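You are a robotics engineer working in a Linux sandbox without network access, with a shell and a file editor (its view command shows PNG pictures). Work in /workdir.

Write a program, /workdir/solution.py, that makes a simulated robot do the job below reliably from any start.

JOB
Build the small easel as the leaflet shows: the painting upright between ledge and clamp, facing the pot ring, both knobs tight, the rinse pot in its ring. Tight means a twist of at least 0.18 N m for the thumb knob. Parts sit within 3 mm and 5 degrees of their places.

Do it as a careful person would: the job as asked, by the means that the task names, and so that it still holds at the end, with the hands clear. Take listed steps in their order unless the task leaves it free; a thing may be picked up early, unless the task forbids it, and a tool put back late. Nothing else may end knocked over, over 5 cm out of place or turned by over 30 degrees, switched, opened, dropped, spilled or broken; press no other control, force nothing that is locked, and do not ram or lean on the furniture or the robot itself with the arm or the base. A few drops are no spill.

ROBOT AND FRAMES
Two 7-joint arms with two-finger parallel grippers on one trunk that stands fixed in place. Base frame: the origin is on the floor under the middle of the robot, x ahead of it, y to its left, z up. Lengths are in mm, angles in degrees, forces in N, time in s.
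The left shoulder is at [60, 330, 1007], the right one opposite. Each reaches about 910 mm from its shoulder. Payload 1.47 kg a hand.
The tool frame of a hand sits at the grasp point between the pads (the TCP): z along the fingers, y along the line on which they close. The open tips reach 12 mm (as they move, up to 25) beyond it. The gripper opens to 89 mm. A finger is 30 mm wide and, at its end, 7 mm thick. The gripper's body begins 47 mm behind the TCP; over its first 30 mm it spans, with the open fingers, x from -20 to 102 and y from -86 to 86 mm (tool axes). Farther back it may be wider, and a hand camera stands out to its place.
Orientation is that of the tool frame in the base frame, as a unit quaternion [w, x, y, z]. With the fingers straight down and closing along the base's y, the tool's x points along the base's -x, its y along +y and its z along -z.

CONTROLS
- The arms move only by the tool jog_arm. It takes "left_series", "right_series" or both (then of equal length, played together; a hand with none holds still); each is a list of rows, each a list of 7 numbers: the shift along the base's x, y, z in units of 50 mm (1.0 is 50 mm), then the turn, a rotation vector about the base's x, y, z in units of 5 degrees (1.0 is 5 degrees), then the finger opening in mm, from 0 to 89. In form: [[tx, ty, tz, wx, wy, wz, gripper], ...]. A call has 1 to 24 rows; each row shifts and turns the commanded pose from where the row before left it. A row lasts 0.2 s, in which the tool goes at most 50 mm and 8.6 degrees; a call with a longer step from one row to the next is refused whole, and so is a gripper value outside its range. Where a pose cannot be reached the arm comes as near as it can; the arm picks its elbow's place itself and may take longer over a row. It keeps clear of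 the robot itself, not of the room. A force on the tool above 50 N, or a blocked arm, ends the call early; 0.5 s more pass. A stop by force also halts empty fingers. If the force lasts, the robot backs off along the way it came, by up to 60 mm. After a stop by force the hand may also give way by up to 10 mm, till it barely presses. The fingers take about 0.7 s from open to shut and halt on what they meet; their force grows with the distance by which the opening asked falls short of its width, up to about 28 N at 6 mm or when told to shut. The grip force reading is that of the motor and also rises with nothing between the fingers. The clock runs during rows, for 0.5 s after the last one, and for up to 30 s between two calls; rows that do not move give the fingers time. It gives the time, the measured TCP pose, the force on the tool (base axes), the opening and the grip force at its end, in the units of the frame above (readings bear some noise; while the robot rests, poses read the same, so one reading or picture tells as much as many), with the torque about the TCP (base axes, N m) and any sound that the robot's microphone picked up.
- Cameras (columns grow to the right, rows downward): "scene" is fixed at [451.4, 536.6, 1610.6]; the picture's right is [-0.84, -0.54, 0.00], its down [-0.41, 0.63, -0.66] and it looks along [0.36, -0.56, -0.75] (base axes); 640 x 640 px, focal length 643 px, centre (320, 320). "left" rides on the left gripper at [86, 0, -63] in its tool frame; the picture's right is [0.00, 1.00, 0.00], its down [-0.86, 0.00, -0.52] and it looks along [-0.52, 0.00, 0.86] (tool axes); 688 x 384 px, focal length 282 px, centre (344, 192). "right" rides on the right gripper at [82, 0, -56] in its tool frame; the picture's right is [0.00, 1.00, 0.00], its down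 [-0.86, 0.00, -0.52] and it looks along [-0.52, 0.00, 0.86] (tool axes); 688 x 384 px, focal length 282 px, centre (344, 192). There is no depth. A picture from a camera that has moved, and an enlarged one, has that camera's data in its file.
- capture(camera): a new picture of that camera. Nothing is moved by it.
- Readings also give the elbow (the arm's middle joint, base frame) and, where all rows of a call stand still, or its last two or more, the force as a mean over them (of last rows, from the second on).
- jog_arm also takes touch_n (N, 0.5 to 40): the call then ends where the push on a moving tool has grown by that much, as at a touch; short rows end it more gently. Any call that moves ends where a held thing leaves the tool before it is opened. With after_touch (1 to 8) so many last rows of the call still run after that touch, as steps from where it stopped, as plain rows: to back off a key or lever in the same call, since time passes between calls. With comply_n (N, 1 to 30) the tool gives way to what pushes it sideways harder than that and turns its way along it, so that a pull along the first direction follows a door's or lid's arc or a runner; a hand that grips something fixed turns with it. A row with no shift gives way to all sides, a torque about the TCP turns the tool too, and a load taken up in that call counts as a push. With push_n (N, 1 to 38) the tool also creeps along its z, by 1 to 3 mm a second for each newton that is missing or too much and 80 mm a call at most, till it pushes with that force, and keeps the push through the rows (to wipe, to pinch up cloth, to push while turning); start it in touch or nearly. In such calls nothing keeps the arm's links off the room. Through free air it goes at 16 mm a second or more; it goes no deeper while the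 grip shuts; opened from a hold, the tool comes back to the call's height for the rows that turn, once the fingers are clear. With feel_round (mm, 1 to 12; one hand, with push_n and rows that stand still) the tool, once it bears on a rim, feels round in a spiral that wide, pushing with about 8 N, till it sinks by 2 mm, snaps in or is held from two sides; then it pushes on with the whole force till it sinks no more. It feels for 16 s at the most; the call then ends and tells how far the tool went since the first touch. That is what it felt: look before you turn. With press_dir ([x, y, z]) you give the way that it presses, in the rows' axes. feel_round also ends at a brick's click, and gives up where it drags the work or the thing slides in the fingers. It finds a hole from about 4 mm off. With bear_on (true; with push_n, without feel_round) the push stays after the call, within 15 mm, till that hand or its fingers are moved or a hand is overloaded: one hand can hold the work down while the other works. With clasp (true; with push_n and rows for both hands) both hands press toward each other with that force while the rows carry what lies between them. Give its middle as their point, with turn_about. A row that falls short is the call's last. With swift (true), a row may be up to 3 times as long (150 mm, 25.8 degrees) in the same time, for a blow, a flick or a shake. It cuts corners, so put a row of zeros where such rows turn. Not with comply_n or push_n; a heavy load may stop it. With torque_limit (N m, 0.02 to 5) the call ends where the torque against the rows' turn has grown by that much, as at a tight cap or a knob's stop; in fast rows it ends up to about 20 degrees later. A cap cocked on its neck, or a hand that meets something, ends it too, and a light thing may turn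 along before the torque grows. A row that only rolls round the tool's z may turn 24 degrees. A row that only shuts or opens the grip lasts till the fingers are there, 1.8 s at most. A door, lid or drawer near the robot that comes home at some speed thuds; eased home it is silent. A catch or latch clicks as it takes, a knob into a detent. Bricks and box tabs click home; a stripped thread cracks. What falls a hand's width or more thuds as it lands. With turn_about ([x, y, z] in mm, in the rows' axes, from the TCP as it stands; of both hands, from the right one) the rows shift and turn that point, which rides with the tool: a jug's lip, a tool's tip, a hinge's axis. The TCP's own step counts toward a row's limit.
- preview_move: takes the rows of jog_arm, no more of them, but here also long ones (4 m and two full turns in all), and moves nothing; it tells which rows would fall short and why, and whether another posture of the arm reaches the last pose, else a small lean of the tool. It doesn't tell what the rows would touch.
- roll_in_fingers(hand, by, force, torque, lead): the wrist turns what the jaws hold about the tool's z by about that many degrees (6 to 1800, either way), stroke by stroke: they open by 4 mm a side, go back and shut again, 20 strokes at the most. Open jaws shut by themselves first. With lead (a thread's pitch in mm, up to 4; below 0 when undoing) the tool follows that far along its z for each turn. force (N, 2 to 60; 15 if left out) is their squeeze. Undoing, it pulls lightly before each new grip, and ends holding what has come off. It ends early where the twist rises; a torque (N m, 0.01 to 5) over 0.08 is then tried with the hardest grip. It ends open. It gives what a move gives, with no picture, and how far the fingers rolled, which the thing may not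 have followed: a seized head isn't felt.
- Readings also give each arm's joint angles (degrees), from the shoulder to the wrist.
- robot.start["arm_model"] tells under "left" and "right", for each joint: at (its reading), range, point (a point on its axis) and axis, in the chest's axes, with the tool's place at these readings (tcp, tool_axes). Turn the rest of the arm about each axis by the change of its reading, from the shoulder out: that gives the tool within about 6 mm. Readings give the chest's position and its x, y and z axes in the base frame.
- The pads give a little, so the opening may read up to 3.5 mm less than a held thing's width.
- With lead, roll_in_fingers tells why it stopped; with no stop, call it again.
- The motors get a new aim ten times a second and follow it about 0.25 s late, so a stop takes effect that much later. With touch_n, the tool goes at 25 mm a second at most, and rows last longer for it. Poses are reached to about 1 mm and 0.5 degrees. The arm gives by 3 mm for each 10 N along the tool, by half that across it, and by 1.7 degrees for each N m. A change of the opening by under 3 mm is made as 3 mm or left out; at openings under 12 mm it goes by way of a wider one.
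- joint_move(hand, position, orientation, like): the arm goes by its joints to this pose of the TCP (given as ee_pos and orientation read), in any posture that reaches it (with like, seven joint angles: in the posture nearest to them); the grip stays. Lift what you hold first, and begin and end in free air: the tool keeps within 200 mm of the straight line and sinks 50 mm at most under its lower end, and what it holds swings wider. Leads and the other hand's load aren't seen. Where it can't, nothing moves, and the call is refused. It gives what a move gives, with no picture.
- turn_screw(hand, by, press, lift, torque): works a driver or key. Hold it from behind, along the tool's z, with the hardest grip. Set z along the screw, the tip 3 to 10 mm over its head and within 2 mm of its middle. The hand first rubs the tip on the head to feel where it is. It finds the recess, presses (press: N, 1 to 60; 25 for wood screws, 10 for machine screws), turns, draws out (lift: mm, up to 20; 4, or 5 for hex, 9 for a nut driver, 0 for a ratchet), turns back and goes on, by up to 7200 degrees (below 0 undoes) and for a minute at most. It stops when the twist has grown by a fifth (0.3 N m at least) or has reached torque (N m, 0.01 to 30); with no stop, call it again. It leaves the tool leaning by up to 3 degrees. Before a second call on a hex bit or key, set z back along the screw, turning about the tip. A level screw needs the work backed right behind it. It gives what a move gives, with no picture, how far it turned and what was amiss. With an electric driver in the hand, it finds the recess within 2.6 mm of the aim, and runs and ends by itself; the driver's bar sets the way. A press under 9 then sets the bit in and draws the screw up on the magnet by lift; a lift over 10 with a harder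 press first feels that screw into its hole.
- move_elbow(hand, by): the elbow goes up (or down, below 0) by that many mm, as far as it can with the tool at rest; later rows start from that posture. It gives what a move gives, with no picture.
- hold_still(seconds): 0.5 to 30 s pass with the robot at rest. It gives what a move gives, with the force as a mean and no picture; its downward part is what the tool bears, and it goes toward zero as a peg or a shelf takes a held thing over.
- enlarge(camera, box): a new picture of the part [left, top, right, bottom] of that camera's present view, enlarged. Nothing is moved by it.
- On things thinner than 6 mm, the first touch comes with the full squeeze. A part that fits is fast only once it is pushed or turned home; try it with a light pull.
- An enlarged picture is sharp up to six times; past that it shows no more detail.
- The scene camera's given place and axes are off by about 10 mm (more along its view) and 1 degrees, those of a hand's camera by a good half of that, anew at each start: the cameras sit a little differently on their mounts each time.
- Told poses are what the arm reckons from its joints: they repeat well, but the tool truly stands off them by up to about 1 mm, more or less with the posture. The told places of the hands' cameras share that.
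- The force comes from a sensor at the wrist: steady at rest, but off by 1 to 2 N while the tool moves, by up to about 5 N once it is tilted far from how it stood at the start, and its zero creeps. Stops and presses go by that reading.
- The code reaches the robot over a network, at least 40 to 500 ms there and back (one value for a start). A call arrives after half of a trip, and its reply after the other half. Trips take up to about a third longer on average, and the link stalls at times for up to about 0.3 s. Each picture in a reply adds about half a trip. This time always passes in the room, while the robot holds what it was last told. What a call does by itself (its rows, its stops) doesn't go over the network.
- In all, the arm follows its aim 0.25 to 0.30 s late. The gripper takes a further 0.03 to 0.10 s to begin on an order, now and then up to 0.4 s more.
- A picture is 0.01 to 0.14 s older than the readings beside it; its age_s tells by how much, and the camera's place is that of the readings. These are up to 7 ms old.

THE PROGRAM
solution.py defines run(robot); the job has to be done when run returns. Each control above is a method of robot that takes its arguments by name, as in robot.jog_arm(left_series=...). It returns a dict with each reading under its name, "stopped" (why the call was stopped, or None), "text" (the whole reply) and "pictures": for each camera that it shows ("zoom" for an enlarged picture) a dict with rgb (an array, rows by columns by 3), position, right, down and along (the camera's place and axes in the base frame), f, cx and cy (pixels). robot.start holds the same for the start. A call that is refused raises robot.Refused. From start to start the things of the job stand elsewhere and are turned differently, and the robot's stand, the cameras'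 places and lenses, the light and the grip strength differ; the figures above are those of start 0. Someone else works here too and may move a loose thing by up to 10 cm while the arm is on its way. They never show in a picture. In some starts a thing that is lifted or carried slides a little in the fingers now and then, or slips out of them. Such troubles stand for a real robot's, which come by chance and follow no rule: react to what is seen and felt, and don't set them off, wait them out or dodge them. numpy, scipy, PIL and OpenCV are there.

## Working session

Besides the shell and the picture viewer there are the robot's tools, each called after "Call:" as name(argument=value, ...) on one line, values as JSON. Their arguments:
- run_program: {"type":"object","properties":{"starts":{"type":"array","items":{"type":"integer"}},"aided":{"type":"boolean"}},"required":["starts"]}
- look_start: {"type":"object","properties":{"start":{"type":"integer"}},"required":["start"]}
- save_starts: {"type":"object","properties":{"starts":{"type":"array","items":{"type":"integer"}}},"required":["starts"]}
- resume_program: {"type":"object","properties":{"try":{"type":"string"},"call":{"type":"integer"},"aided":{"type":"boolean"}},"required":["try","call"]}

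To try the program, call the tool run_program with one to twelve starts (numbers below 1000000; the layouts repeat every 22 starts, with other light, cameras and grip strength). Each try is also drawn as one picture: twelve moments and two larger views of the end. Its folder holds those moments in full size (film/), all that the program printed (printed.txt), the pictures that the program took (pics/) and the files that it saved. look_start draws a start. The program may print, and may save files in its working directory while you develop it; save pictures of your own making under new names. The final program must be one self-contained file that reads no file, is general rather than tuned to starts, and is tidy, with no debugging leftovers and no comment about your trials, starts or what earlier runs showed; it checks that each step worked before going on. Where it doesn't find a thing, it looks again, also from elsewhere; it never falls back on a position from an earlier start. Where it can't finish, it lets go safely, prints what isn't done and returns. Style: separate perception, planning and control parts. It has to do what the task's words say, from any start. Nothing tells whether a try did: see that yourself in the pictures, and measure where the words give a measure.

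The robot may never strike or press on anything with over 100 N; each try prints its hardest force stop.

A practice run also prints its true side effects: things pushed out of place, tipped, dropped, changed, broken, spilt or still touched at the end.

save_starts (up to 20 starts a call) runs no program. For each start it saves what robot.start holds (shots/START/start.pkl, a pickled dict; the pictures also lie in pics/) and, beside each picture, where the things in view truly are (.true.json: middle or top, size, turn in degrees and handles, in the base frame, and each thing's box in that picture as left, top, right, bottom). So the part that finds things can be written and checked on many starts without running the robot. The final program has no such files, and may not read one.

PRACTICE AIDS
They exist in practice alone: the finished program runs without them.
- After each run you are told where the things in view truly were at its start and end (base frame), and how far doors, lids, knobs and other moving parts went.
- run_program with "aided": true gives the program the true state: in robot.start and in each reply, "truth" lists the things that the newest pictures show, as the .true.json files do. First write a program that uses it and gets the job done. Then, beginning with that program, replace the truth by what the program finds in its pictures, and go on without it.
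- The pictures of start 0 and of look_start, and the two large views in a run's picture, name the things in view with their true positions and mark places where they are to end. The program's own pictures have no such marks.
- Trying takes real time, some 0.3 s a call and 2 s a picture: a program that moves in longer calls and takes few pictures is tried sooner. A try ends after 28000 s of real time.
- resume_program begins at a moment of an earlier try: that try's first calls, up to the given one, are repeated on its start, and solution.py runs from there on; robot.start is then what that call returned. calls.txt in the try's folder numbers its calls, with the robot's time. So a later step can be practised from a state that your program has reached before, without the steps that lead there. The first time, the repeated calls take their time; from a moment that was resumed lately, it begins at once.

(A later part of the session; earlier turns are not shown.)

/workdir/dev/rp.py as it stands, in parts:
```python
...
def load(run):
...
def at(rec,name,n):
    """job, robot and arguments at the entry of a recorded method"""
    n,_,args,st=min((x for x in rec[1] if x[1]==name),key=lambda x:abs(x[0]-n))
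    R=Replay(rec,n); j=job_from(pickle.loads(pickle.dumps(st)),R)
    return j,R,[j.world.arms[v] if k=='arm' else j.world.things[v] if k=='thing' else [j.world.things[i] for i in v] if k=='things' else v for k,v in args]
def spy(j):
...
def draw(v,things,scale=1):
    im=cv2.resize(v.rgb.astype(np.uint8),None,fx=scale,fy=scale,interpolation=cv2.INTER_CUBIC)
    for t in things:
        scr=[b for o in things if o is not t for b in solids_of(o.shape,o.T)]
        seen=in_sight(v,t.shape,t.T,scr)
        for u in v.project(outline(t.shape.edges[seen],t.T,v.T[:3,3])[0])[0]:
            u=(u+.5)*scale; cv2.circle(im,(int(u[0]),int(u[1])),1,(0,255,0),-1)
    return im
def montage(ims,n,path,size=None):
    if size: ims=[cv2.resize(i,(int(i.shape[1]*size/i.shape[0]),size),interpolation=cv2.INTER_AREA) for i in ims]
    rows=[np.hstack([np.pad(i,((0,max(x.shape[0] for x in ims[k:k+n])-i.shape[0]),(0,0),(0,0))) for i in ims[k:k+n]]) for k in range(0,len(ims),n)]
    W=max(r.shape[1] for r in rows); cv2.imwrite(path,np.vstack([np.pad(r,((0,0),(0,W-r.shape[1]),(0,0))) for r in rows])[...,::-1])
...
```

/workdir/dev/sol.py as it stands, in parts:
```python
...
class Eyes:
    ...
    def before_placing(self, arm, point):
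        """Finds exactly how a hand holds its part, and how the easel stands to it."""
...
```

Call:
run_program(starts=[63,64,65,66,67,68,69,70,71,72,73,74])

```text
start 63: the simulator could not run this start; take another

start 64: the simulator could not run this start; take another

start 65: the program ran to its end; ended at 1035 s after 509 calls; force stops 0; side effects: none; picture: runs/029_start65/film.png
truly, at the start (base frame, mm): easel base middle [694.0, -113.0, 769.0], turned -82.0 degrees; easel mast middle [628.0, 84.0, 748.0], turned -101.0 degrees; spacer block middle [594.0, 233.0, 753.0], turned -80.0 degrees; easel mast middle [653.0, -297.0, 748.0], turned -93.0 degrees; spacer block middle [665.0, 315.0, 753.0], turned -100.0 degrees; canvas ledge middle [670.0, 159.0, 750.0], turned -1.0 degrees; balloon painting middle [789.0, -453.0, 813.0], turned -92.0 degrees; canvas clamp middle [625.0, -361.0, 750.0], turned -4.0 degrees; head rail middle [581.0, -463.0, 747.0], turned -21.0 degrees; rinse pot middle [755.0, 245.0, 765.0], turned -70.0 degrees; thumb knob middle [656.0, 228.0, 749.0], turned -84.0 degrees; thumb knob middle [729.0, 331.0, 749.0], turned -67.0 degrees
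truly, at the end (base frame, mm): easel base middle [606.0, -86.0, 769.0], turned 25.0 degrees; easel mast middle [638.0, -26.0, 889.0], turned -65.0 degrees; spacer block middle [545.0, -86.0, 807.0], turned -155.0 degrees; easel mast middle [539.0, -73.0, 889.0], turned 23.0 degrees; spacer block middle [645.0, -40.0, 807.0], turned -65.0 degrees; canvas ledge middle [596.0, -66.0, 832.0], turned 25.0 degrees; balloon painting middle [596.0, -62.0, 901.0], turned 25.0 degrees; canvas clamp middle [585.0, -43.0, 967.0], turned 25.0 degrees; head rail middle [579.0, -30.0, 1002.0], turned 25.0 degrees; rinse pot middle [694.0, -107.0, 781.0], turned -3.0 degrees; thumb knob middle [628.0, -5.0, 1018.0], turned -161.0 degrees; thumb knob middle [529.0, -51.0, 1018.0], turned -168.0 degrees; canvas stand middle [784.0, -453.0, 760.0], turned -92.0 degrees
The easel is built.

start 66: the program ran to its end; ended at 939 s after 452 calls; force stops 0; side effects: none; picture: runs/029_start66/film.png
truly, at the start (base frame, mm): easel base middle [721.0, -96.0, 769.0], turned -83.0 degrees; easel mast middle [709.0, 83.0, 748.0], turned -94.0 degrees; spacer block middle [592.0, 213.0, 753.0], turned -94.0 degrees; easel mast middle [659.0, -267.0, 748.0], turned -91.0 degrees; spacer block middle [527.0, 209.0, 753.0], turned -88.0 degrees; canvas ledge middle [670.0, 155.0, 750.0], turned 0.0 degrees; balloon painting middle [929.0, -385.0, 813.0], turned -110.0 degrees; canvas clamp middle [645.0, -334.0, 750.0], turned 5.0 degrees; head rail middle [700.0, -462.0, 747.0], turned 2.0 degrees; rinse pot middle [741.0, 288.0, 765.0], turned -65.0 degrees; thumb knob middle [716.0, 224.0, 749.0], turned -81.0 degrees; thumb knob middle [645.0, 235.0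, 749.0], turned -103.0 degrees
truly, at the end (base frame, mm): easel base middle [607.0, -80.0, 769.0], turned 25.0 degrees; easel mast middle [539.0, -66.0, 889.0], turned -65.0 degrees; spacer block middle [546.0, -80.0, 807.0], turned -65.0 degrees; easel mast middle [638.0, -19.0, 889.0], turned 25.0 degrees; spacer block middle [645.0, -33.0, 807.0], turned -65.0 degrees; canvas ledge middle [597.0, -59.0, 832.0], turned 25.0 degrees; balloon painting middle [594.0, -56.0, 901.0], turned 25.0 degrees; canvas clamp middle [585.0, -35.0, 966.0], turned 25.0 degrees; head rail middle [579.0, -22.0, 1002.0], turned 25.0 degrees; rinse pot middle [694.0, -100.0, 781.0], turned 4.0 degrees; thumb knob middle [529.0, -43.0, 1017.0], turned -162.0 degrees; thumb knob middle [628.0, 3.0, 1017.0], turned -118.0 degrees
The easel is built.

start 67: the program ran to its end; ended at 931 s after 419 calls; force stops 0; side effects: none; picture: runs/029_start67/film.png
truly, at the start (base frame, mm): easel base middle [655.0, -98.0, 769.0], turned -89.0 degrees; easel mast middle [685.0, 58.0, 748.0], turned -92.0 degrees; spacer block middle [596.0, 206.0, 753.0], turned -72.0 degrees; easel mast middle [748.0, -259.0, 748.0], turned -88.0 degrees; spacer block middle [651.0, 308.0, 753.0], turned -78.0 degrees; canvas ledge middle [756.0, 143.0, 750.0], turned 9.0 degrees; balloon painting middle [818.0, -434.0, 813.0], turned -100.0 degrees; canvas clamp middle [663.0, -362.0, 750.0], turned 9.0 degrees; head rail middle [662.0, -456.0, 747.0], turned -18.0 degrees; rinse pot middle [731.0, 254.0, 765.0], turned -86.0 degrees; thumb knob middle [568.0, 134.0, 749.0], turned -87.0 degrees; thumb knob middle [797.0, 255.0, 749.0], turned -56.0 degrees
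truly, at the end (base frame, mm): easel base middle [599.0, -126.0, 769.0], turned 26.0 degrees; easel mast middle [627.0, -64.0, 889.0], turned -64.0 degrees; spacer block middle [538.0, -127.0, 806.0], turned -153.0 degrees; easel mast middle [529.0, -113.0, 888.0], turned 27.0 degrees; spacer block middle [636.0, -78.0, 807.0], turned -64.0 degrees; canvas ledge middle [570.0, -80.0, 979.0], turned 28.0 degrees; balloon painting middle [818.0, -434.0, 813.0], turned -100.0 degrees; canvas clamp middle [663.0, -362.0, 750.0], turned 9.0 degrees; head rail middle [662.0, -456.0, 747.0], turned -18.0 degrees; rinse pot middle [731.0, 254.0, 765.0], turned -86.0 degrees; thumb knob middle [568.0, 134.0, 749.0], turned -87.0 degrees; thumb knob middle [797.0, 255.0, 749.0], turned -56.0 degrees; canvas stand middle [818.0, -434.0, 760.0], turned -100.0 degrees
Trouble: the spacer does not go into its place
Trouble: the ledge is not seen in its place
Trouble: no ledge is to be seen
Trouble: no ledge is to be seen
Trouble: no ledge is to be seen
Trouble: no ledge is to be seen
Trouble: no ledge is to be seen
Trouble: no ledge is to be seen
Not done: ledge, painting, clamp, rail, knob, knob, pot

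start 68: the program ran to its end; ended at 1200 s after 519 calls; force stops 0; side effects: none; picture: runs/029_start68/film.png
truly, at the start (base frame, mm): easel base middle [684.0, -106.0, 769.0], turned -78.0 degrees; easel mast middle [684.0, 71.0, 748.0], turned -98.0 degrees; spacer block middle [527.0, 168.0, 753.0], turned -111.0 degrees; easel mast middle [770.0, -277.0, 748.0], turned -90.0 degrees; spacer block middle [571.0, 307.0, 753.0], turned -101.0 degrees; canvas ledge middle [699.0, 148.0, 750.0], turned -3.0 degrees; balloon painting middle [837.0, -478.0, 813.0], turned -125.0 degrees; canvas clamp middle [638.0, -347.0, 750.0], turned 11.0 degrees; head rail middle [638.0, -471.0, 747.0], turned -21.0 degrees; rinse pot middle [762.0, 235.0, 765.0], turned -117.0 degrees; thumb knob middle [650.0, 217.0, 749.0], turned -93.0 degrees; thumb knob middle [654.0, 306.0, 749.0], turned -55.0 degrees
truly, at the end (base frame, mm): easel base middle [606.0, -104.0, 769.0], turned 30.0 degrees; easel mast middle [632.0, -40.0, 889.0], turned -60.0 degrees; spacer block middle [545.0, -109.0, 807.0], turned -150.0 degrees; easel mast middle [537.0, -95.0, 889.0], turned 30.0 degrees; spacer block middle [641.0, -53.0, 807.0], turned -60.0 degrees; canvas ledge middle [595.0, -84.0, 832.0], turned 30.0 degrees; balloon painting middle [593.0, -80.0, 901.0], turned 30.0 degrees; canvas clamp middle [581.0, -60.0, 966.0], turned 30.0 degrees; head rail middle [573.0, -49.0, 1002.0], turned 31.0 degrees; rinse pot middle [694.0, -117.0, 781.0], turned -41.0 degrees; thumb knob middle [525.0, -74.0, 1017.0], turned 172.0 degrees; thumb knob middle [620.0, -18.0, 1017.0], turned -131.0 degrees; canvas stand middle [831.0, -474.0, 760.0],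 turned -125.0 degrees
Trouble: the mast slipped out of the left hand
The easel is built.

start 69: the program ran to its end; ended at 957 s after 442 calls; force stops 0; side effects: none; picture: runs/029_start69/film.png
truly, at the start (base frame, mm): easel base middle [672.0, -122.0, 769.0], turned -85.0 degrees; easel mast middle [633.0, 58.0, 748.0], turned -90.0 degrees; spacer block middle [511.0, 206.0, 753.0], turned -95.0 degrees; easel mast middle [744.0, -275.0, 748.0], turned -90.0 degrees; spacer block middle [572.0, 252.0, 753.0], turned -92.0 degrees; canvas ledge middle [661.0, 152.0, 750.0], turned -5.0 degrees; balloon painting middle [817.0, -425.0, 813.0], turned -102.0 degrees; canvas clamp middle [598.0, -364.0, 750.0], turned 4.0 degrees; head rail middle [654.0, -464.0, 747.0], turned -29.0 degrees; rinse pot middle [739.0, 277.0, 765.0], turned -63.0 degrees; thumb knob middle [653.0, 234.0, 749.0], turned -99.0 degrees; thumb knob middle [672.0, 298.0, 749.0], turned -75.0 degrees
truly, at the end (base frame, mm): easel base middle [605.0, -104.0, 769.0], turned 25.0 degrees; easel mast middle [637.0, -43.0, 889.0], turned -65.0 degrees; spacer block middle [644.0, -58.0, 807.0], turned -65.0 degrees; easel mast middle [538.0, -89.0, 889.0], turned 25.0 degrees; spacer block middle [544.0, -104.0, 807.0], turned -155.0 degrees; canvas ledge middle [595.0, -83.0, 832.0], turned 25.0 degrees; balloon painting middle [594.0, -79.0, 901.0], turned 25.0 degrees; canvas clamp middle [584.0, -59.0, 966.0], turned 25.0 degrees; head rail middle [578.0, -46.0, 1002.0], turned 25.0 degrees; rinse pot middle [693.0, -126.0, 781.0], turned -82.0 degrees; thumb knob middle [627.0, -21.0, 1017.0], turned -178.0 degrees; thumb knob middle [527.0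, -67.0, 1017.0], turned -89.0 degrees; canvas stand middle [812.0, -423.0, 760.0], turned -102.0 degrees
The easel is built.

start 70: the program did not end by itself; ended at 39 s after 28 calls; force stops 0; side effects: none; picture: runs/029_start70/film.png
truly, at the start (base frame, mm): easel base middle [655.0, -106.0, 769.0], turned -85.0 degrees; easel mast middle [670.0, 60.0, 748.0], turned -88.0 degrees; spacer block middle [542.0, 228.0, 753.0], turned -96.0 degrees; easel mast middle [702.0, -277.0, 748.0], turned -93.0 degrees; spacer block middle [645.0, 298.0, 753.0], turned -106.0 degrees; canvas ledge middle [699.0, 144.0, 750.0], turned -8.0 degrees; balloon painting middle [897.0, -445.0, 813.0], turned -71.0 degrees; canvas clamp middle [741.0, -353.0, 750.0], turned -10.0 degrees; head rail middle [626.0, -452.0, 747.0], turned 24.0 degrees; rinse pot middle [737.0, 242.0, 765.0], turned -66.0 degrees; thumb knob middle [645.0, 227.0, 749.0], turned -96.0 degrees; thumb knob middle [768.0, 319.0, 749.0], turned -98.0 degrees
truly, at the end (base frame, mm): easel base middle [655.0, -106.0, 769.0], turned -85.0 degrees; easel mast middle [670.0, 60.0, 748.0], turned -88.0 degrees; spacer block middle [542.0, 228.0, 753.0], turned -96.0 degrees; easel mast middle [702.0, -277.0, 748.0], turned -93.0 degrees; spacer block middle [645.0, 298.0, 753.0], turned -106.0 degrees; canvas ledge middle [699.0, 144.0, 750.0], turned -8.0 degrees; balloon painting middle [897.0, -445.0, 813.0], turned -71.0 degrees; canvas clamp middle [741.0, -353.0, 750.0], turned -10.0 degrees; head rail middle [626.0, -452.0, 747.0], turned 24.0 degrees; rinse pot middle [737.0, 242.0, 765.0], turned -66.0 degrees; thumb knob middle [645.0, 227.0, 749.0],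 turned -96.0 degrees; thumb knob middle [768.0, 319.0, 749.0], turned -98.0 degrees

start 71: the program did not end by itself; ended at 33 s after 24 calls; force stops 0; side effects: none; picture: runs/029_start71/film.png
truly, at the start (base frame, mm): easel base middle [686.0, -101.0, 769.0], turned -109.0 degrees; easel mast middle [699.0, 71.0, 748.0], turned -92.0 degrees; spacer block middle [597.0, 236.0, 753.0], turned -93.0 degrees; easel mast middle [666.0, -288.0, 748.0], turned -81.0 degrees; spacer block middle [564.0, 295.0, 753.0], turned -57.0 degrees; canvas ledge middle [647.0, 141.0, 750.0], turned 3.0 degrees; balloon painting middle [786.0, -478.0, 813.0], turned -93.0 degrees; canvas clamp middle [602.0, -359.0, 750.0], turned -2.0 degrees; head rail middle [641.0, -453.0, 747.0], turned -18.0 degrees; rinse pot middle [769.0, 274.0, 765.0], turned -60.0 degrees; thumb knob middle [655.0, 215.0, 749.0], turned -101.0 degrees; thumb knob middle [654.0, 310.0, 749.0], turned -101.0 degrees
truly, at the end (base frame, mm): easel base middle [686.0, -101.0, 769.0], turned -109.0 degrees; easel mast middle [699.0, 71.0, 748.0], turned -92.0 degrees; spacer block middle [597.0, 236.0, 753.0], turned -93.0 degrees; easel mast middle [666.0, -288.0, 748.0], turned -81.0 degrees; spacer block middle [564.0, 295.0, 753.0], turned -57.0 degrees; canvas ledge middle [647.0, 141.0, 750.0], turned 3.0 degrees; balloon painting middle [786.0, -478.0, 813.0], turned -93.0 degrees; canvas clamp middle [602.0, -359.0, 750.0], turned -2.0 degrees; head rail middle [641.0, -453.0, 747.0], turned -18.0 degrees; rinse pot middle [769.0, 274.0, 765.0], turned -60.0 degrees; thumb knob middle [655.0, 215.0, 749.0], turned -101.0 degrees; thumb knob middle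 [654.0, 310.0, 749.0], turned -101.0 degrees; canvas stand middle [786.0, -478.0, 760.0], turned -93.0 degrees

start 72: the program ran to its end; ended at 1105 s after 448 calls; force stops 0; side effects: none; picture: runs/029_start72/film.png
truly, at the start (base frame, mm): easel base middle [662.0, -101.0, 769.0], turned -87.0 degrees; easel mast middle [728.0, 61.0, 748.0], turned -94.0 degrees; spacer block middle [629.0, 219.0, 753.0], turned -124.0 degrees; easel mast middle [656.0, -252.0, 748.0], turned -90.0 degrees; spacer block middle [542.0, 308.0, 753.0], turned -114.0 degrees; canvas ledge middle [749.0, 140.0, 750.0], turned -8.0 degrees; balloon painting middle [809.0, -478.0, 813.0], turned -69.0 degrees; canvas clamp middle [616.0, -357.0, 750.0], turned 8.0 degrees; head rail middle [624.0, -476.0, 747.0], turned 21.0 degrees; rinse pot middle [731.0, 279.0, 765.0], turned -74.0 degrees; thumb knob middle [562.0, 117.0, 749.0], turned -118.0 degrees; thumb knob middle [769.0, 214.0, 749.0], turned -87.0 degrees
truly, at the end (base frame, mm): easel base middle [605.0, -92.0, 769.0], turned 24.0 degrees; easel mast middle [538.0, -77.0, 889.0], turned 24.0 degrees; spacer block middle [645.0, -46.0, 807.0], turned -66.0 degrees; easel mast middle [638.0, -31.0, 889.0], turned 24.0 degrees; spacer block middle [544.0, -91.0, 807.0], turned -66.0 degrees; canvas ledge middle [595.0, -71.0, 832.0], turned 24.0 degrees; balloon painting middle [595.0, -67.0, 901.0], turned 24.0 degrees; canvas clamp middle [585.0, -47.0, 966.0], turned 24.0 degrees; head rail middle [579.0, -34.0, 1002.0], turned 25.0 degrees; rinse pot middle [693.0, -114.0, 781.0], turned 1.0 degrees; thumb knob middle [628.0, -9.0, 1017.0], turned -147.0 degrees; thumb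 knob middle [528.0, -54.0, 1017.0], turned -167.0 degrees; canvas stand middle [809.0, -478.0, 760.0], turned -69.0 degrees
The easel is built.

start 73: the program ran to its end; ended at 976 s after 481 calls; force stops 0; side effects: none; picture: runs/029_start73/film.png
truly, at the start (base frame, mm): easel base middle [666.0, -98.0, 769.0], turned -112.0 degrees; easel mast middle [653.0, 76.0, 748.0], turned -91.0 degrees; spacer block middle [528.0, 130.0, 753.0], turned -71.0 degrees; easel mast middle [670.0, -276.0, 748.0], turned -91.0 degrees; spacer block middle [527.0, 215.0, 753.0], turned -112.0 degrees; canvas ledge middle [739.0, 159.0, 750.0], turned 3.0 degrees; balloon painting middle [866.0, -420.0, 813.0], turned -72.0 degrees; canvas clamp middle [588.0, -347.0, 750.0], turned 9.0 degrees; head rail middle [604.0, -471.0, 747.0], turned 6.0 degrees; rinse pot middle [784.0, 289.0, 765.0], turned -77.0 degrees; thumb knob middle [580.0, 145.0, 749.0], turned -106.0 degrees; thumb knob middle [720.0, 324.0, 749.0], turned -63.0 degrees
truly, at the end (base frame, mm): easel base middle [605.0, -92.0, 769.0], turned 25.0 degrees; easel mast middle [637.0, -31.0, 889.0], turned -65.0 degrees; spacer block middle [543.0, -91.0, 807.0], turned -66.0 degrees; easel mast middle [537.0, -76.0, 889.0], turned 24.0 degrees; spacer block middle [644.0, -45.0, 807.0], turned -66.0 degrees; canvas ledge middle [595.0, -70.0, 832.0], turned 25.0 degrees; balloon painting middle [592.0, -67.0, 901.0], turned -155.0 degrees; canvas clamp middle [584.0, -46.0, 966.0], turned 25.0 degrees; head rail middle [578.0, -33.0, 1001.0], turned 25.0 degrees; rinse pot middle [692.0, -113.0, 781.0], turned -9.0 degrees; thumb knob middle [627.0, -8.0, 1017.0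], turned -108.0 degrees; thumb knob middle [527.0, -53.0, 1017.0], turned -62.0 degrees; canvas stand middle [857.0, -423.0, 760.0], turned -73.0 degrees
Trouble: the clamp slipped out of the right hand
Trouble: the pot lies elsewhere
The easel is built.

start 74: the simulator could not run this start; take another
```

```bash
cd /workdir; free -m; cat /sys/fs/cgroup/memory.max /sys/fs/cgroup/memory.peak /sys/fs/cgroup/memory.events 2>/dev/null; for s in 70 71; do tail -n 3 runs/029_start$s/log.txt | cut -c1-200; cat runs/029_start$s/printed.txt | tail -5; ls runs/029_start$s; done; ls runs | grep 029; grep -h END runs/029*/log.txt; df -h /workdir /tmp | cat; du -sh runs
```

```text
               total        used        free      shared  buff/cache   available
Mem:            3984         348        3546          13         318        3635
Swap:              0           0           0
  26 joint l [ 30. -23.  17. 135. -49.  52.  59.] dq1 t=38 p [440.7, 80.0, 1074.0] F [0.0, 0.2, -0.1] g 15.2  
  27 joint l [ 29. -20.  18. 139. -53.  48.  65.] dq0 t=39 p [441.3, 80.6, 1033.3] F [0.1, -0.1, 0.1] g 15.2  
  28 capture left
calls.txt
film
film.png
log.txt
pics
printed.txt
rec.pkl
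solution.py
  22 capture right
  23 joint l [ 61.  29. -13.  86. -38.  90. 153.] dq0 t=32 p [513.6, 34.2, 979.4] F [0.2, -0.2, 0.1] g 14.3  
  24 capture left
calls.txt
film
film.png
log.txt
pics
printed.txt
rec.pkl
solution.py
029_start63
029_start64
029_start65
029_start66
029_start67
029_start68
029_start69
029_start70
029_start71
029_start72
029_start73
029_start74
END t=1035 cpu 183 mem 518
END t=939 cpu 167 mem 474
END t=931 cpu 405 mem 486
END t=1200 cpu 175 mem 466
END t=957 cpu 168 mem 453
END t=1105 cpu 166 mem 496
END t=976 cpu 187 mem 466
Filesystem      Size  Used Avail Use% Mounted on
/dev/vda        252G  4.8G   77G   6% /
/dev/vda        252G  4.8G   77G   6% /
3.3G	runs
```

```bash
cd /workdir; grep -E "^(#|!!|==|END|  REF)" runs/029_start73/log.txt | cut -c1-230 | grep -E "painting|^!!|clamp|^#    " | head -50; echo; grep -E "^(#|!!|==|END|  REF)" runs/029_start67/log.txt | cut -c1-230 | sed -n '/mount spacer 0/,$p' | head -70
```

```text
#    base [665.9 -98.3 768.9]
#    leaflet [996.5  98.9 871.2]
#    clamp [ 587.4 -346.8  749.9]
#    ledge [738.3 159.8 750.2]
#    painting [ 866.  -421.6  812.7]
#    stand [ 867.5 -422.8  759.9]
#    rail [ 604.1 -471.6  746.7]
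#    mast [652.3  76.5 748. ]
#    pot [783.7 290.6 765.1]
#    mast [ 668.8 -276.   747.9]
#    spacer [526.8 130.9 753.2]
#    knob [579.5 145.5 749. ]
#    spacer [525.8 215.9 752.9]
#    knob [719.2 325.7 749. ] cpu 103.7
== mount painting 0 call 173 t=271
# before_pick painting [ 865.5 -420.3  812.6] cpu 1.0
# before_placing painting [602.5 -86.3 938.1] | bas:0.93/301 led:0.98/345 mas:0.92/253 mas:0.88/195 spa:0.74/53 spa:0.90/40 pai:0.92/184 cpu 0.8
# after_placing True painting [592.4 -68.1 900.3] | bas:0.91/317 led:0.97/269 pai:0.87/203 mas:0.90/222 mas:0.91/203 spa:0.79/53 spa:0.89/44 | 0 pai[-0.5  1.3  0.  -0.5  0.3  0.4] cpu 0.6
== mount clamp 0 call 198 t=309
# before_pick clamp [ 587.6 -346.6  749.7] cpu 0.8
!! Trouble: the clamp slipped out of the right hand 
== recover clamp 0 call 208 t=326
# find_on_easel clamp 0 None cpu 1.2
== mount clamp 0 call 220 t=337
# before_pick clamp [ 585.7 -349.5  749.8] cpu 0.8
# before_placing clamp [ 576.   -34.4 1045.5] | bas:0.93/184 led:0.94/199 pai:0.84/196 mas:0.90/157 mas:0.84/184 spa:0.77/22 spa:0.78/18 cla:0.96/346 cpu 0.8
# before_placing clamp [ 574.9  -34.8 1049.6] | bas:0.91/185 led:0.95/204 pai:0.83/210 mas:0.89/172 mas:0.82/196 spa:0.76/22 spa:0.83/18 cla:0.97/333 cpu 0.9
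# after_placing True clamp [582.3 -48.3 966.2] | bas:0.93/210 led:0.97/164 pai:0.93/138 mas:0.90/235 mas:0.89/171 spa:0.85/22 spa:0.83/18 cla:0.95/351 | 0 pai[-1.1  1.   0.   0.1  0.5  0.9] cla[-0.3  0.2 -0.  -2.6  0.1  0.1] cpu 0
#    painting [591.6 -69.2 899.7] clamp [581.7 -49.4 965.9] cpu 1.0
#    painting [591.  -68.3 899.8] clamp [581.3 -48.  966. ] cpu 1.0
#    painting [592.1 -69.9 900.5] clamp [584.1 -47.9 966.3] cpu 1.3
#    painting [592.7 -70.8 900.6] clamp [583.9 -47.9 966.1] cpu 1.1
#    painting [592.9 -69.3 899.9] clamp [585.1 -46.4 965.5] cpu 1.1
#    painting [592.5 -69.6 900.1] clamp [584.7 -46.9 965.8] cpu 1.1
#    painting [591.7 -68.1 900.1] clamp [583.1 -47.1 966.2] cpu 1.3
!! Trouble: the pot lies elsewhere 
#    painting [591.  -67.6 899.9] clamp [582.2 -46.4 965.9] cpu 1.3
== mount painting 0 call 469 t=970
== mount clamp 0 call 469 t=970
!! The easel is built. 

== mount spacer 0 call 100 t=173
# next_move left [652.1 308.5 752.8] cost 1.8 table False hook None toolz [0.16, -0.59, -0.79] -> [0.37, -0.64, -0.67] cpu 0.9
# before_pick spacer [654.9 312.5 752.7] cpu 0.9
# between_fingers True spa:1.00/34 cpu 0.0
# before_placing spacer [ 614.6  -27.8 1049.8] | bas:0.85/149 mas:0.46/126 mas:0.74/236 spa:0.63/77 cpu 0.7
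# lower height 0.6 lateral [1.1 0.8] cpu 0.0
# work_down 0.5518754977163931 cpu 0.0
# after_placing True spacer [639.  -66.1 805.2] | bas:0.80/303 mas:0.69/136 mas:0.88/163 spa:0.77/213 | 0  cpu 0.2
== mount spacer 1 call 123 t=212
# next_move right [596.9 206.5 752.7] cost 1.9 table False hook None toolz [0.58, 0.18, -0.79] -> [0.37, -0.65, -0.67] cpu 0.5
# before_pick spacer [595.8 205.2 752.5] cpu 1.0
# between_fingers True spa:1.00/34 cpu 0.0
# before_placing spacer [ 522.8  -84.5 1049.7] | bas:0.89/212 mas:0.57/316 mas:0.68/295 spa:0.86/73 spa:0.61/49 cpu 0.6
# before_placing spacer [ 519.6  -80.9 1050.1] | bas:0.90/216 mas:0.58/306 mas:0.72/298 spa:0.83/65 spa:0.56/49 cpu 0.6
# lower height 203.9 lateral [-0.1  0.2] cpu 0.0
# before_placing spacer [ 519.6  -80.2 1050.8] | bas:0.89/215 mas:0.60/307 mas:0.70/297 spa:0.82/68 spa:0.63/45 cpu 0.6
# lower height 203.7 lateral [0.1 0.7] cpu 0.0
# before_placing spacer [ 519.2  -79.4 1053.3] | bas:0.90/217 mas:0.57/307 mas:0.70/297 spa:0.84/67 spa:0.66/46 cpu 0.6
# lower height 206.0 lateral [0.7 0.6] cpu 0.0
# lower height 205.8 lateral [0.8 0.6] cpu 0.0
# before_placing spacer [ 520.1  -81.5 1050.3] | bas:0.90/241 mas:0.57/300 mas:0.73/297 spa:0.85/68 spa:0.49/45 cpu 0.6
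# lower height 205.9 lateral [0.6 0. ] cpu 0.0
# lower height 205.9 lateral [ 1.  -0.1] cpu 0.0
!! Trouble: the spacer does not go into its place 
== recover spacer 1 call 172 t=309
== find_missing None call 172 t=309
# find_missing [] cpu 0.0
== mount spacer 1 call 172 t=309
# lower height 0.9 lateral [-0.3  0.1] cpu 0.0
# next_move left [592.  40. 753.] cost 2.0 table False hook None toolz [0.53, 0.29, -0.79] -> [0.6, 0.18, -0.78] cpu 0.4
# before_pick spacer [591.9  43.1 752.6] cpu 0.8
# between_fingers True spa:0.56/34 cpu 0.0
# before_placing spacer [ 517.5  -82.9 1051.4] | bas:0.86/279 mas:0.80/292 mas:0.80/262 spa:0.80/98 spa:0.71/103 cpu 0.7
# lower height 4.1 lateral [-0.4  0.7] cpu 0.0
# work_down 4.082206578010475 cpu 0.0
# after_placing True spacer [ 543.  -118.3  804.3] | bas:0.90/473 mas:0.87/158 mas:0.92/123 spa:0.92/228 spa:0.81/92 | 0  cpu 0.2
== mount ledge 0 call 204 t=363
# next_move left [757.2 143.2 750.2] cost 2.5 table True hook None toolz [0.26, 0.04, -0.96] -> [0.26, 0.03, -0.97] cpu 2.1
# before_pick ledge [759.  142.7 749.6] cpu 0.9
# between_fingers True led:1.00/78 cpu 0.0
# lower height -0.6 lateral [-0.1 -0.4] cpu 0.0
== mount ledge 0 call 219 t=391
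# next_move left [732.  100.  750.5] cost 5.4 table False hook None toolz [0.38, 0.05, -0.92] -> [0.42, 0.05, -0.91] cpu 0.3
# before_pick ledge [729.8 101.8 750. ] cpu 0.9
# between_fingers True led:0.95/137 cpu 0.0
# before_placing ledge [ 569.5  -61.  1050.2] | bas:0.62/407 mas:0.71/288 mas:0.83/254 spa:0.69/134 spa:0.70/159 led:0.78/335 cpu 0.8
# lower height 160.1 lateral [ 0.2 -0.9] cpu 0.0
# lower height 93.8 lateral [2.8 2.2] cpu 0.0
# lower height 94.0 lateral [ 3.3 -3.7] cpu 0.0
# lower height 91.8 lateral [-0.8 -0.1] cpu 0.0
# lower height 97.3 lateral [ 0.9 -4.3] cpu 0.0
# lower height 85.9 lateral [-0.  -1.8] cpu 0.0
# work_down 160.13397263261294 cpu 0.0
# after_placing False ledge [ 588.7 -103.6  830.3] | bas:0.88/378 led:0.24/350 mas:0.79/243 mas:0.37/147 spa:0.70/22 spa:0.97/32 | 0  cpu 4.2
!! Trouble: the ledge is not seen in its place 
== recover ledge 0 call 252 t=441
# find_on_easel ledge 0 None cpu 1.7
== find_missing None call 258 t=452
# find_missing [['ledge']] cpu 37.2
== mount ledge 0 call 276 t=498
!! Trouble: no ledge is to be seen 
== recover ledge 0 call 276 t=498
# find_on_easel ledge 0 None cpu 1.8
== find_missing None call 282 t=522
# find_missing [['ledge']] cpu 40.2
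== mount ledge 0 call 304 t=574
!! Trouble: no ledge is to be seen 
== recover ledge 0 call 304 t=574
# find_on_easel ledge 0 None cpu 1.8
== find_missing None call 310 t=602
```

```bash
cd /workdir; (dmesg 2>/dev/null | grep -i -E "oom|killed" | tail -12); for s in 63 64 65 66 67 68 69 70 71 72 73 74; do echo $s $(ls runs/029_start$s | tr '\n' ' ') $(stat -c %y runs/029_start$s/solution.py | cut -c12-19) $(ls -l --time-style=full-iso runs/029_start$s/pics 2>/dev/null | awk 'NR>1{print substr($7,1,8)}' | sort | sed -n '1p;$p' | tr '\n' ' '); done; grep -h -A14 "^# survey" runs/029_start67/log.txt | cut -c1-260; grep -h "^# survey" runs/029*/log.txt runs/025*/log.txt| cut -c1-260
```

```text
63 log.txt pics printed.txt rec.pkl solution.py 09:42:40 00:00:00 00:00:00
64 log.txt pics printed.txt rec.pkl solution.py 09:42:42 00:00:00 00:00:00
65 calls.txt film film.png log.txt pics printed.txt rec.pkl solution.py 09:42:17 00:00:00 00:00:00
66 calls.txt film film.png log.txt pics printed.txt rec.pkl solution.py 09:43:10 00:00:00 00:00:00
67 calls.txt film film.png log.txt pics printed.txt rec.pkl solution.py 09:43:11 00:00:00 00:00:00
68 calls.txt film film.png log.txt pics printed.txt rec.pkl solution.py 09:42:17 00:00:00 00:00:00
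69 calls.txt film film.png log.txt pics printed.txt rec.pkl solution.py 09:42:17 00:00:00 00:00:00
70 calls.txt film film.png log.txt pics printed.txt rec.pkl solution.py 09:42:42 00:00:00 00:00:00
71 calls.txt film film.png log.txt pics printed.txt rec.pkl solution.py 09:42:17 00:00:00 00:00:00
72 calls.txt film film.png log.txt pics printed.txt rec.pkl solution.py 09:43:06 00:00:00 00:00:00
73 calls.txt film film.png log.txt pics printed.txt rec.pkl solution.py 09:43:09 00:00:00 00:00:00
74 log.txt pics printed.txt rec.pkl solution.py 09:42:41 00:00:00 00:00:00
# survey edge 482.0 left [-0.4  1.3 12.2 -0.6  0.   0.9] right [-2.3  1.4 -7.5 -0.1 -0.1  0.2] scene [ -4.8  10.9 -18.2  -0.1  -0.    0.9]
#    base [655.9 -97.7 768.5]
#    leaflet [1024.7  156.5  871.3]
#    clamp [ 663.8 -363.   749.1]
#    ledge [757.2 143.2 750.2]
#    painting [ 819.6 -434.6  812.9]
#    stand [ 819.6 -434.8  759.9]
#    mast [ 749.  -259.7  747.8]
#    rail [ 662.5 -456.8  746.5]
#    pot [732.  254.7 765.1]
#    mast [685.6  58.5 747.8]
#    spacer [596.9 206.5 752.7]
#    knob [569.4 133.9 748.8]
#    spacer [652.1 308.5 752.8]
#    knob [798.6 255.2 748.8] cpu 103.5
# survey edge 482.0 left [ -5.9  -1.6 -11.9  -0.2  -0.4  -0.4] right [-0.3  0.7 -5.4  0.1 -0.5  0.5] scene [ -6.   10.6 -37.6   0.5  -0.2   0.9]
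# survey edge 479.0 left [-0.9  3.4  4.2 -0.1  0.1  0.3] right [-3.3  5.7 -8.5  0.7  0.5  0.3] scene [  3.6  -0.2 -19.1  -0.1  -0.4   0.4]
# survey edge 482.0 left [-0.4  1.3 12.2 -0.6  0.   0.9] right [-2.3  1.4 -7.5 -0.1 -0.1  0.2] scene [ -4.8  10.9 -18.2  -0.1  -0.    0.9]
# survey edge 482.0 left [-0.1  2.1 -4.9 -0.1 -0.  -0.6] right [ -0.5  -6.4 -13.7   0.5   0.7  -0.5] scene [-2.4  5.1 -9.1  0.1 -0.7 -0.1]
# survey edge 479.0 left [-5.3  0.6 -7.4  0.2 -0.1 -0.7] right [-3.6  0.3  2.2 -0.2 -0.2  0.3] scene [ 7.1 -7.2  6.7  1.6  0.6 -0.6]
# survey edge 482.0 left [-6.  -2.3 -6.4 -0.1  0.1 -0.2] right [-1.7  2.2 -0.6  0.2  0.2  0. ] scene [ 2.4 -2.5  2.7  0.1 -0.4 -0.9]
# survey edge 482.0 left [-1.8 -2.2 -4.3 -0.3  0.4  0. ] right [-1.1 -2.1 -2.7 -0.2  0.1  0.5] scene [  4.5 -10.8  18.2   0.5   0.5   0.9]
# survey edge 482.0 left [-2.7  5.7 -4.4  0.8  0.   0.3] right [ 8.1  0.4 17.  -0.2  0.1  0.5] scene [-6.9  0.8  1.2  0.5  0.2 -0. ]
# survey edge 479.0 left [  0.9   1.9 -14.3  -0.    0.4  -0. ] right [-1.4  4.4 -6.2 -0.5 -0.1  0.2] scene [ 6.9  7.3 -5.7 -0.6 -0.2 -0.6]
# survey edge 482.0 left [-4.6  7.6 -2.7  0.   0.  -0. ] right [ 3.7  0.7  8.5 -0.3  0.3  0.3] scene [ 2.3 -2.  15.1  0.1 -0.2 -0.3]
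# survey edge 482.0 left [ 4.6 -4.   0.5 -0.4 -0.6 -0.6] right [-6.   5.   1.9 -0.3 -0.7 -0.2] scene [-5.5  1.5 25.8 -0.9  0.   0.3]
# survey edge 482.0 left [ 8.   0.   2.1  0.3 -0.3 -0.1] right [-1.1  3.6  1.9 -0.3 -0.4  0.3] scene [ -0.4 -13.  -24.5  -0.    0.   -0.4]
# survey edge 482.0 left [ 1.6 -0.5 10.5  0.4 -0.   0.1] right [  5.1   1.4 -11.5   0.5  -0.2  -0.4] scene [  0.8  -7.  -24.    0.4  -0.5  -0.3]
# survey edge 482.0 left [ 1.7  5.6 -5.3 -1.   0.3  0. ] right [ 3.7 -0.8 -8.6  0.2 -0.3  0.3] scene [ -2.3   5.1 -12.   -1.6   0.2  -0.8]
# survey edge 479.0 left [ 7.2 -2.1  1.7 -0.4  0.   0.1] right [ 3.7  2.4  1.7 -0.   0.7 -0. ] scene [ 17.3 -10.5 -22.2   1.4   0.1   0.4]
```

View /workdir/runs/029_start67/film.png

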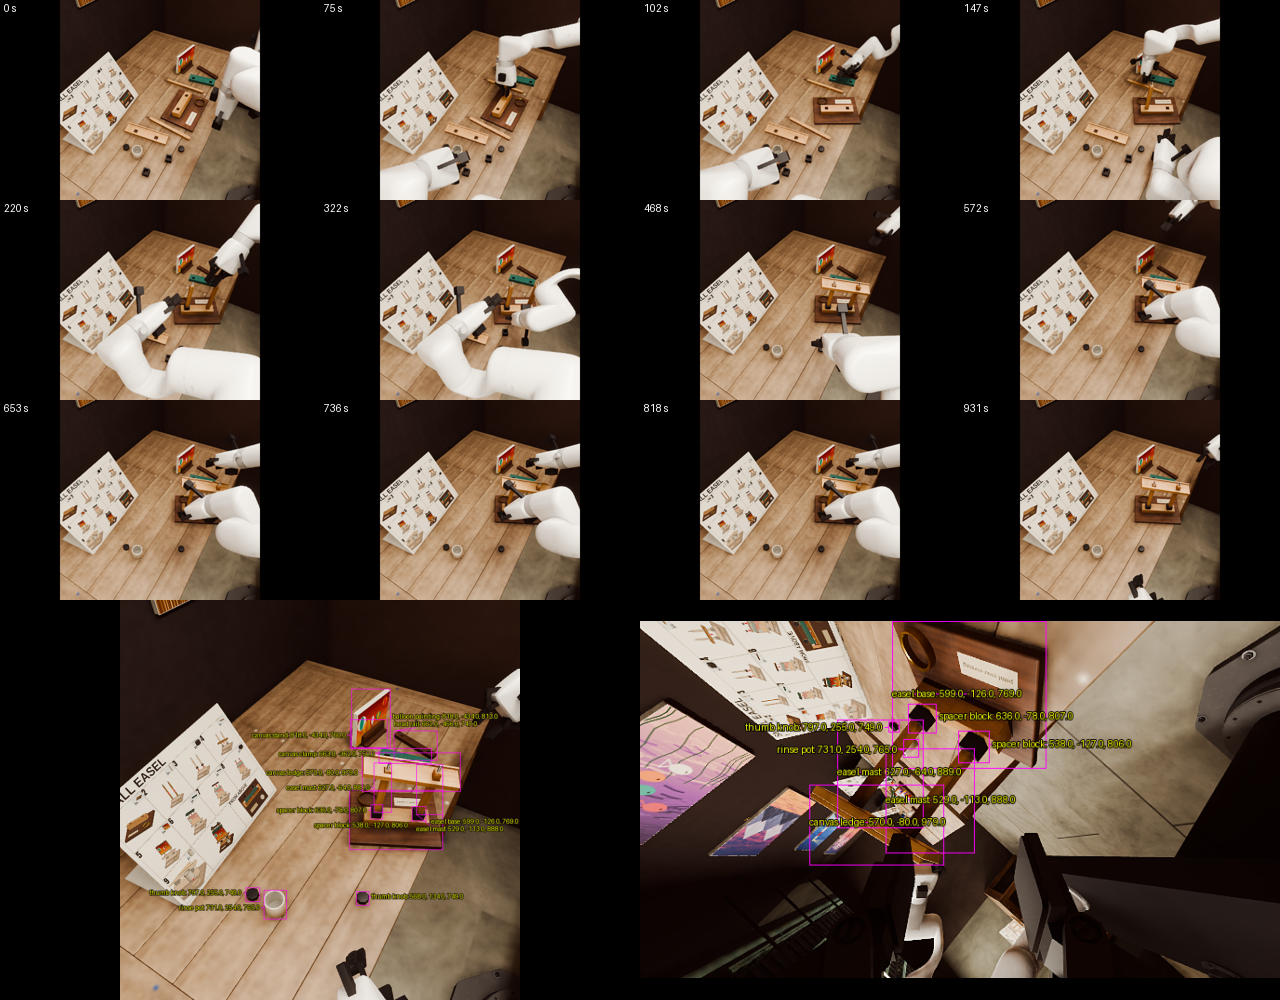

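```bash
cd /workdir/dev; export OMP_NUM_THREADS=1 OPENBLAS_NUM_THREADS=1; grep -E "^(#|!!|==|END|  REF)" ../runs/029_start67/log.txt | cut -c1-200 | sed -n '16,45p'; cat > t39.py <<'EOF'
from rp import *
rec=load('029_start67')
ims=[]
for n in (108,133,230):
    j,R,a=at(rec,'before_placing',n); vs=spy(j); j.eyes.before_placing(*a)
    ims+=[draw(v,[t for t in j.world.things if t.mounted or t is a[0].held]) for v in vs]
montage(ims,3,'/tmp/a.png',384)
EOF
python3 t39.py
```

```text
#    spacer [652.1 308.5 752.8]
#    knob [798.6 255.2 748.8] cpu 103.5
== place_base call 29 t=43
# before_pick base [655.2 -98.3 768.5] cpu 1.2
# between_fingers True bas:0.86/199 cpu 0.0
# lower height 0.4 lateral [-0.8 -0.1] cpu 0.0
# place_base True base [ 603.6 -116.3  768.8] cpu 4.1
== mount mast 0 call 44 t=95
# next_move left [685.6  58.5 747.8] cost 2.5 table False hook None toolz [0.13, -0.01, -0.99] -> [0.85, 0.52, 0.13] cpu 1.0
# find_stud mast [686.1  57.7 747.5] cpu 0.1
# before_pick mast [686.1  57.7 747.5] cpu 1.2
# between_fingers True mas:1.00/30 cpu 0.0
# find_stud mast [622.6 -44.3 950.1] cpu 0.1
# before_placing mast [622.6 -44.3 950.1] | mas:0.22/52 cpu 0.9
# lower height 0.6 lateral [1.5 2.5] cpu 0.0
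# work_down 0.614245579292497 cpu 0.0
# after_placing True mast [631.1 -53.7 889.2] | bas:0.93/429 mas:0.90/304 | 0  cpu 0.2
== mount mast 1 call 71 t=132
# next_move right [ 749.  -259.7  747.8] cost 2.2 table False hook None toolz [-0.0, -0.0, -1.0] -> [-0.49, 0.85, -0.19] cpu 0.3
# find_stud mast [ 748.7 -259.5  748.1] cpu 0.1
# before_pick mast [ 748.7 -259.5  748.1] cpu 1.1
# between_fingers True mas:0.99/40 cpu 0.0
# find_stud mast [530.  -97.8 947.8] cpu 0.1
# before_placing mast [530.  -97.8 947.8] | mas:0.27/48 cpu 0.9
# lower height -0.6 lateral [-0.9  1.1] cpu 0.0
# work_down -0.5614112772302134 cpu 0.0
# after_placing True mast [ 535.5 -107.1  887.8] | bas:0.89/420 mas:0.90/208 mas:0.84/273 | 0  cpu 0.2
== mount spacer 0 call 100 t=173
# next_move left [652.1 308.5 752.8] cost 1.8 table False hook None toolz [0.16, -0.59, -0.79] -> [0.37, -0.64, -0.67] cpu 0.9
# before_pick spacer [654.9 312.5 752.7] cpu 0.9
```

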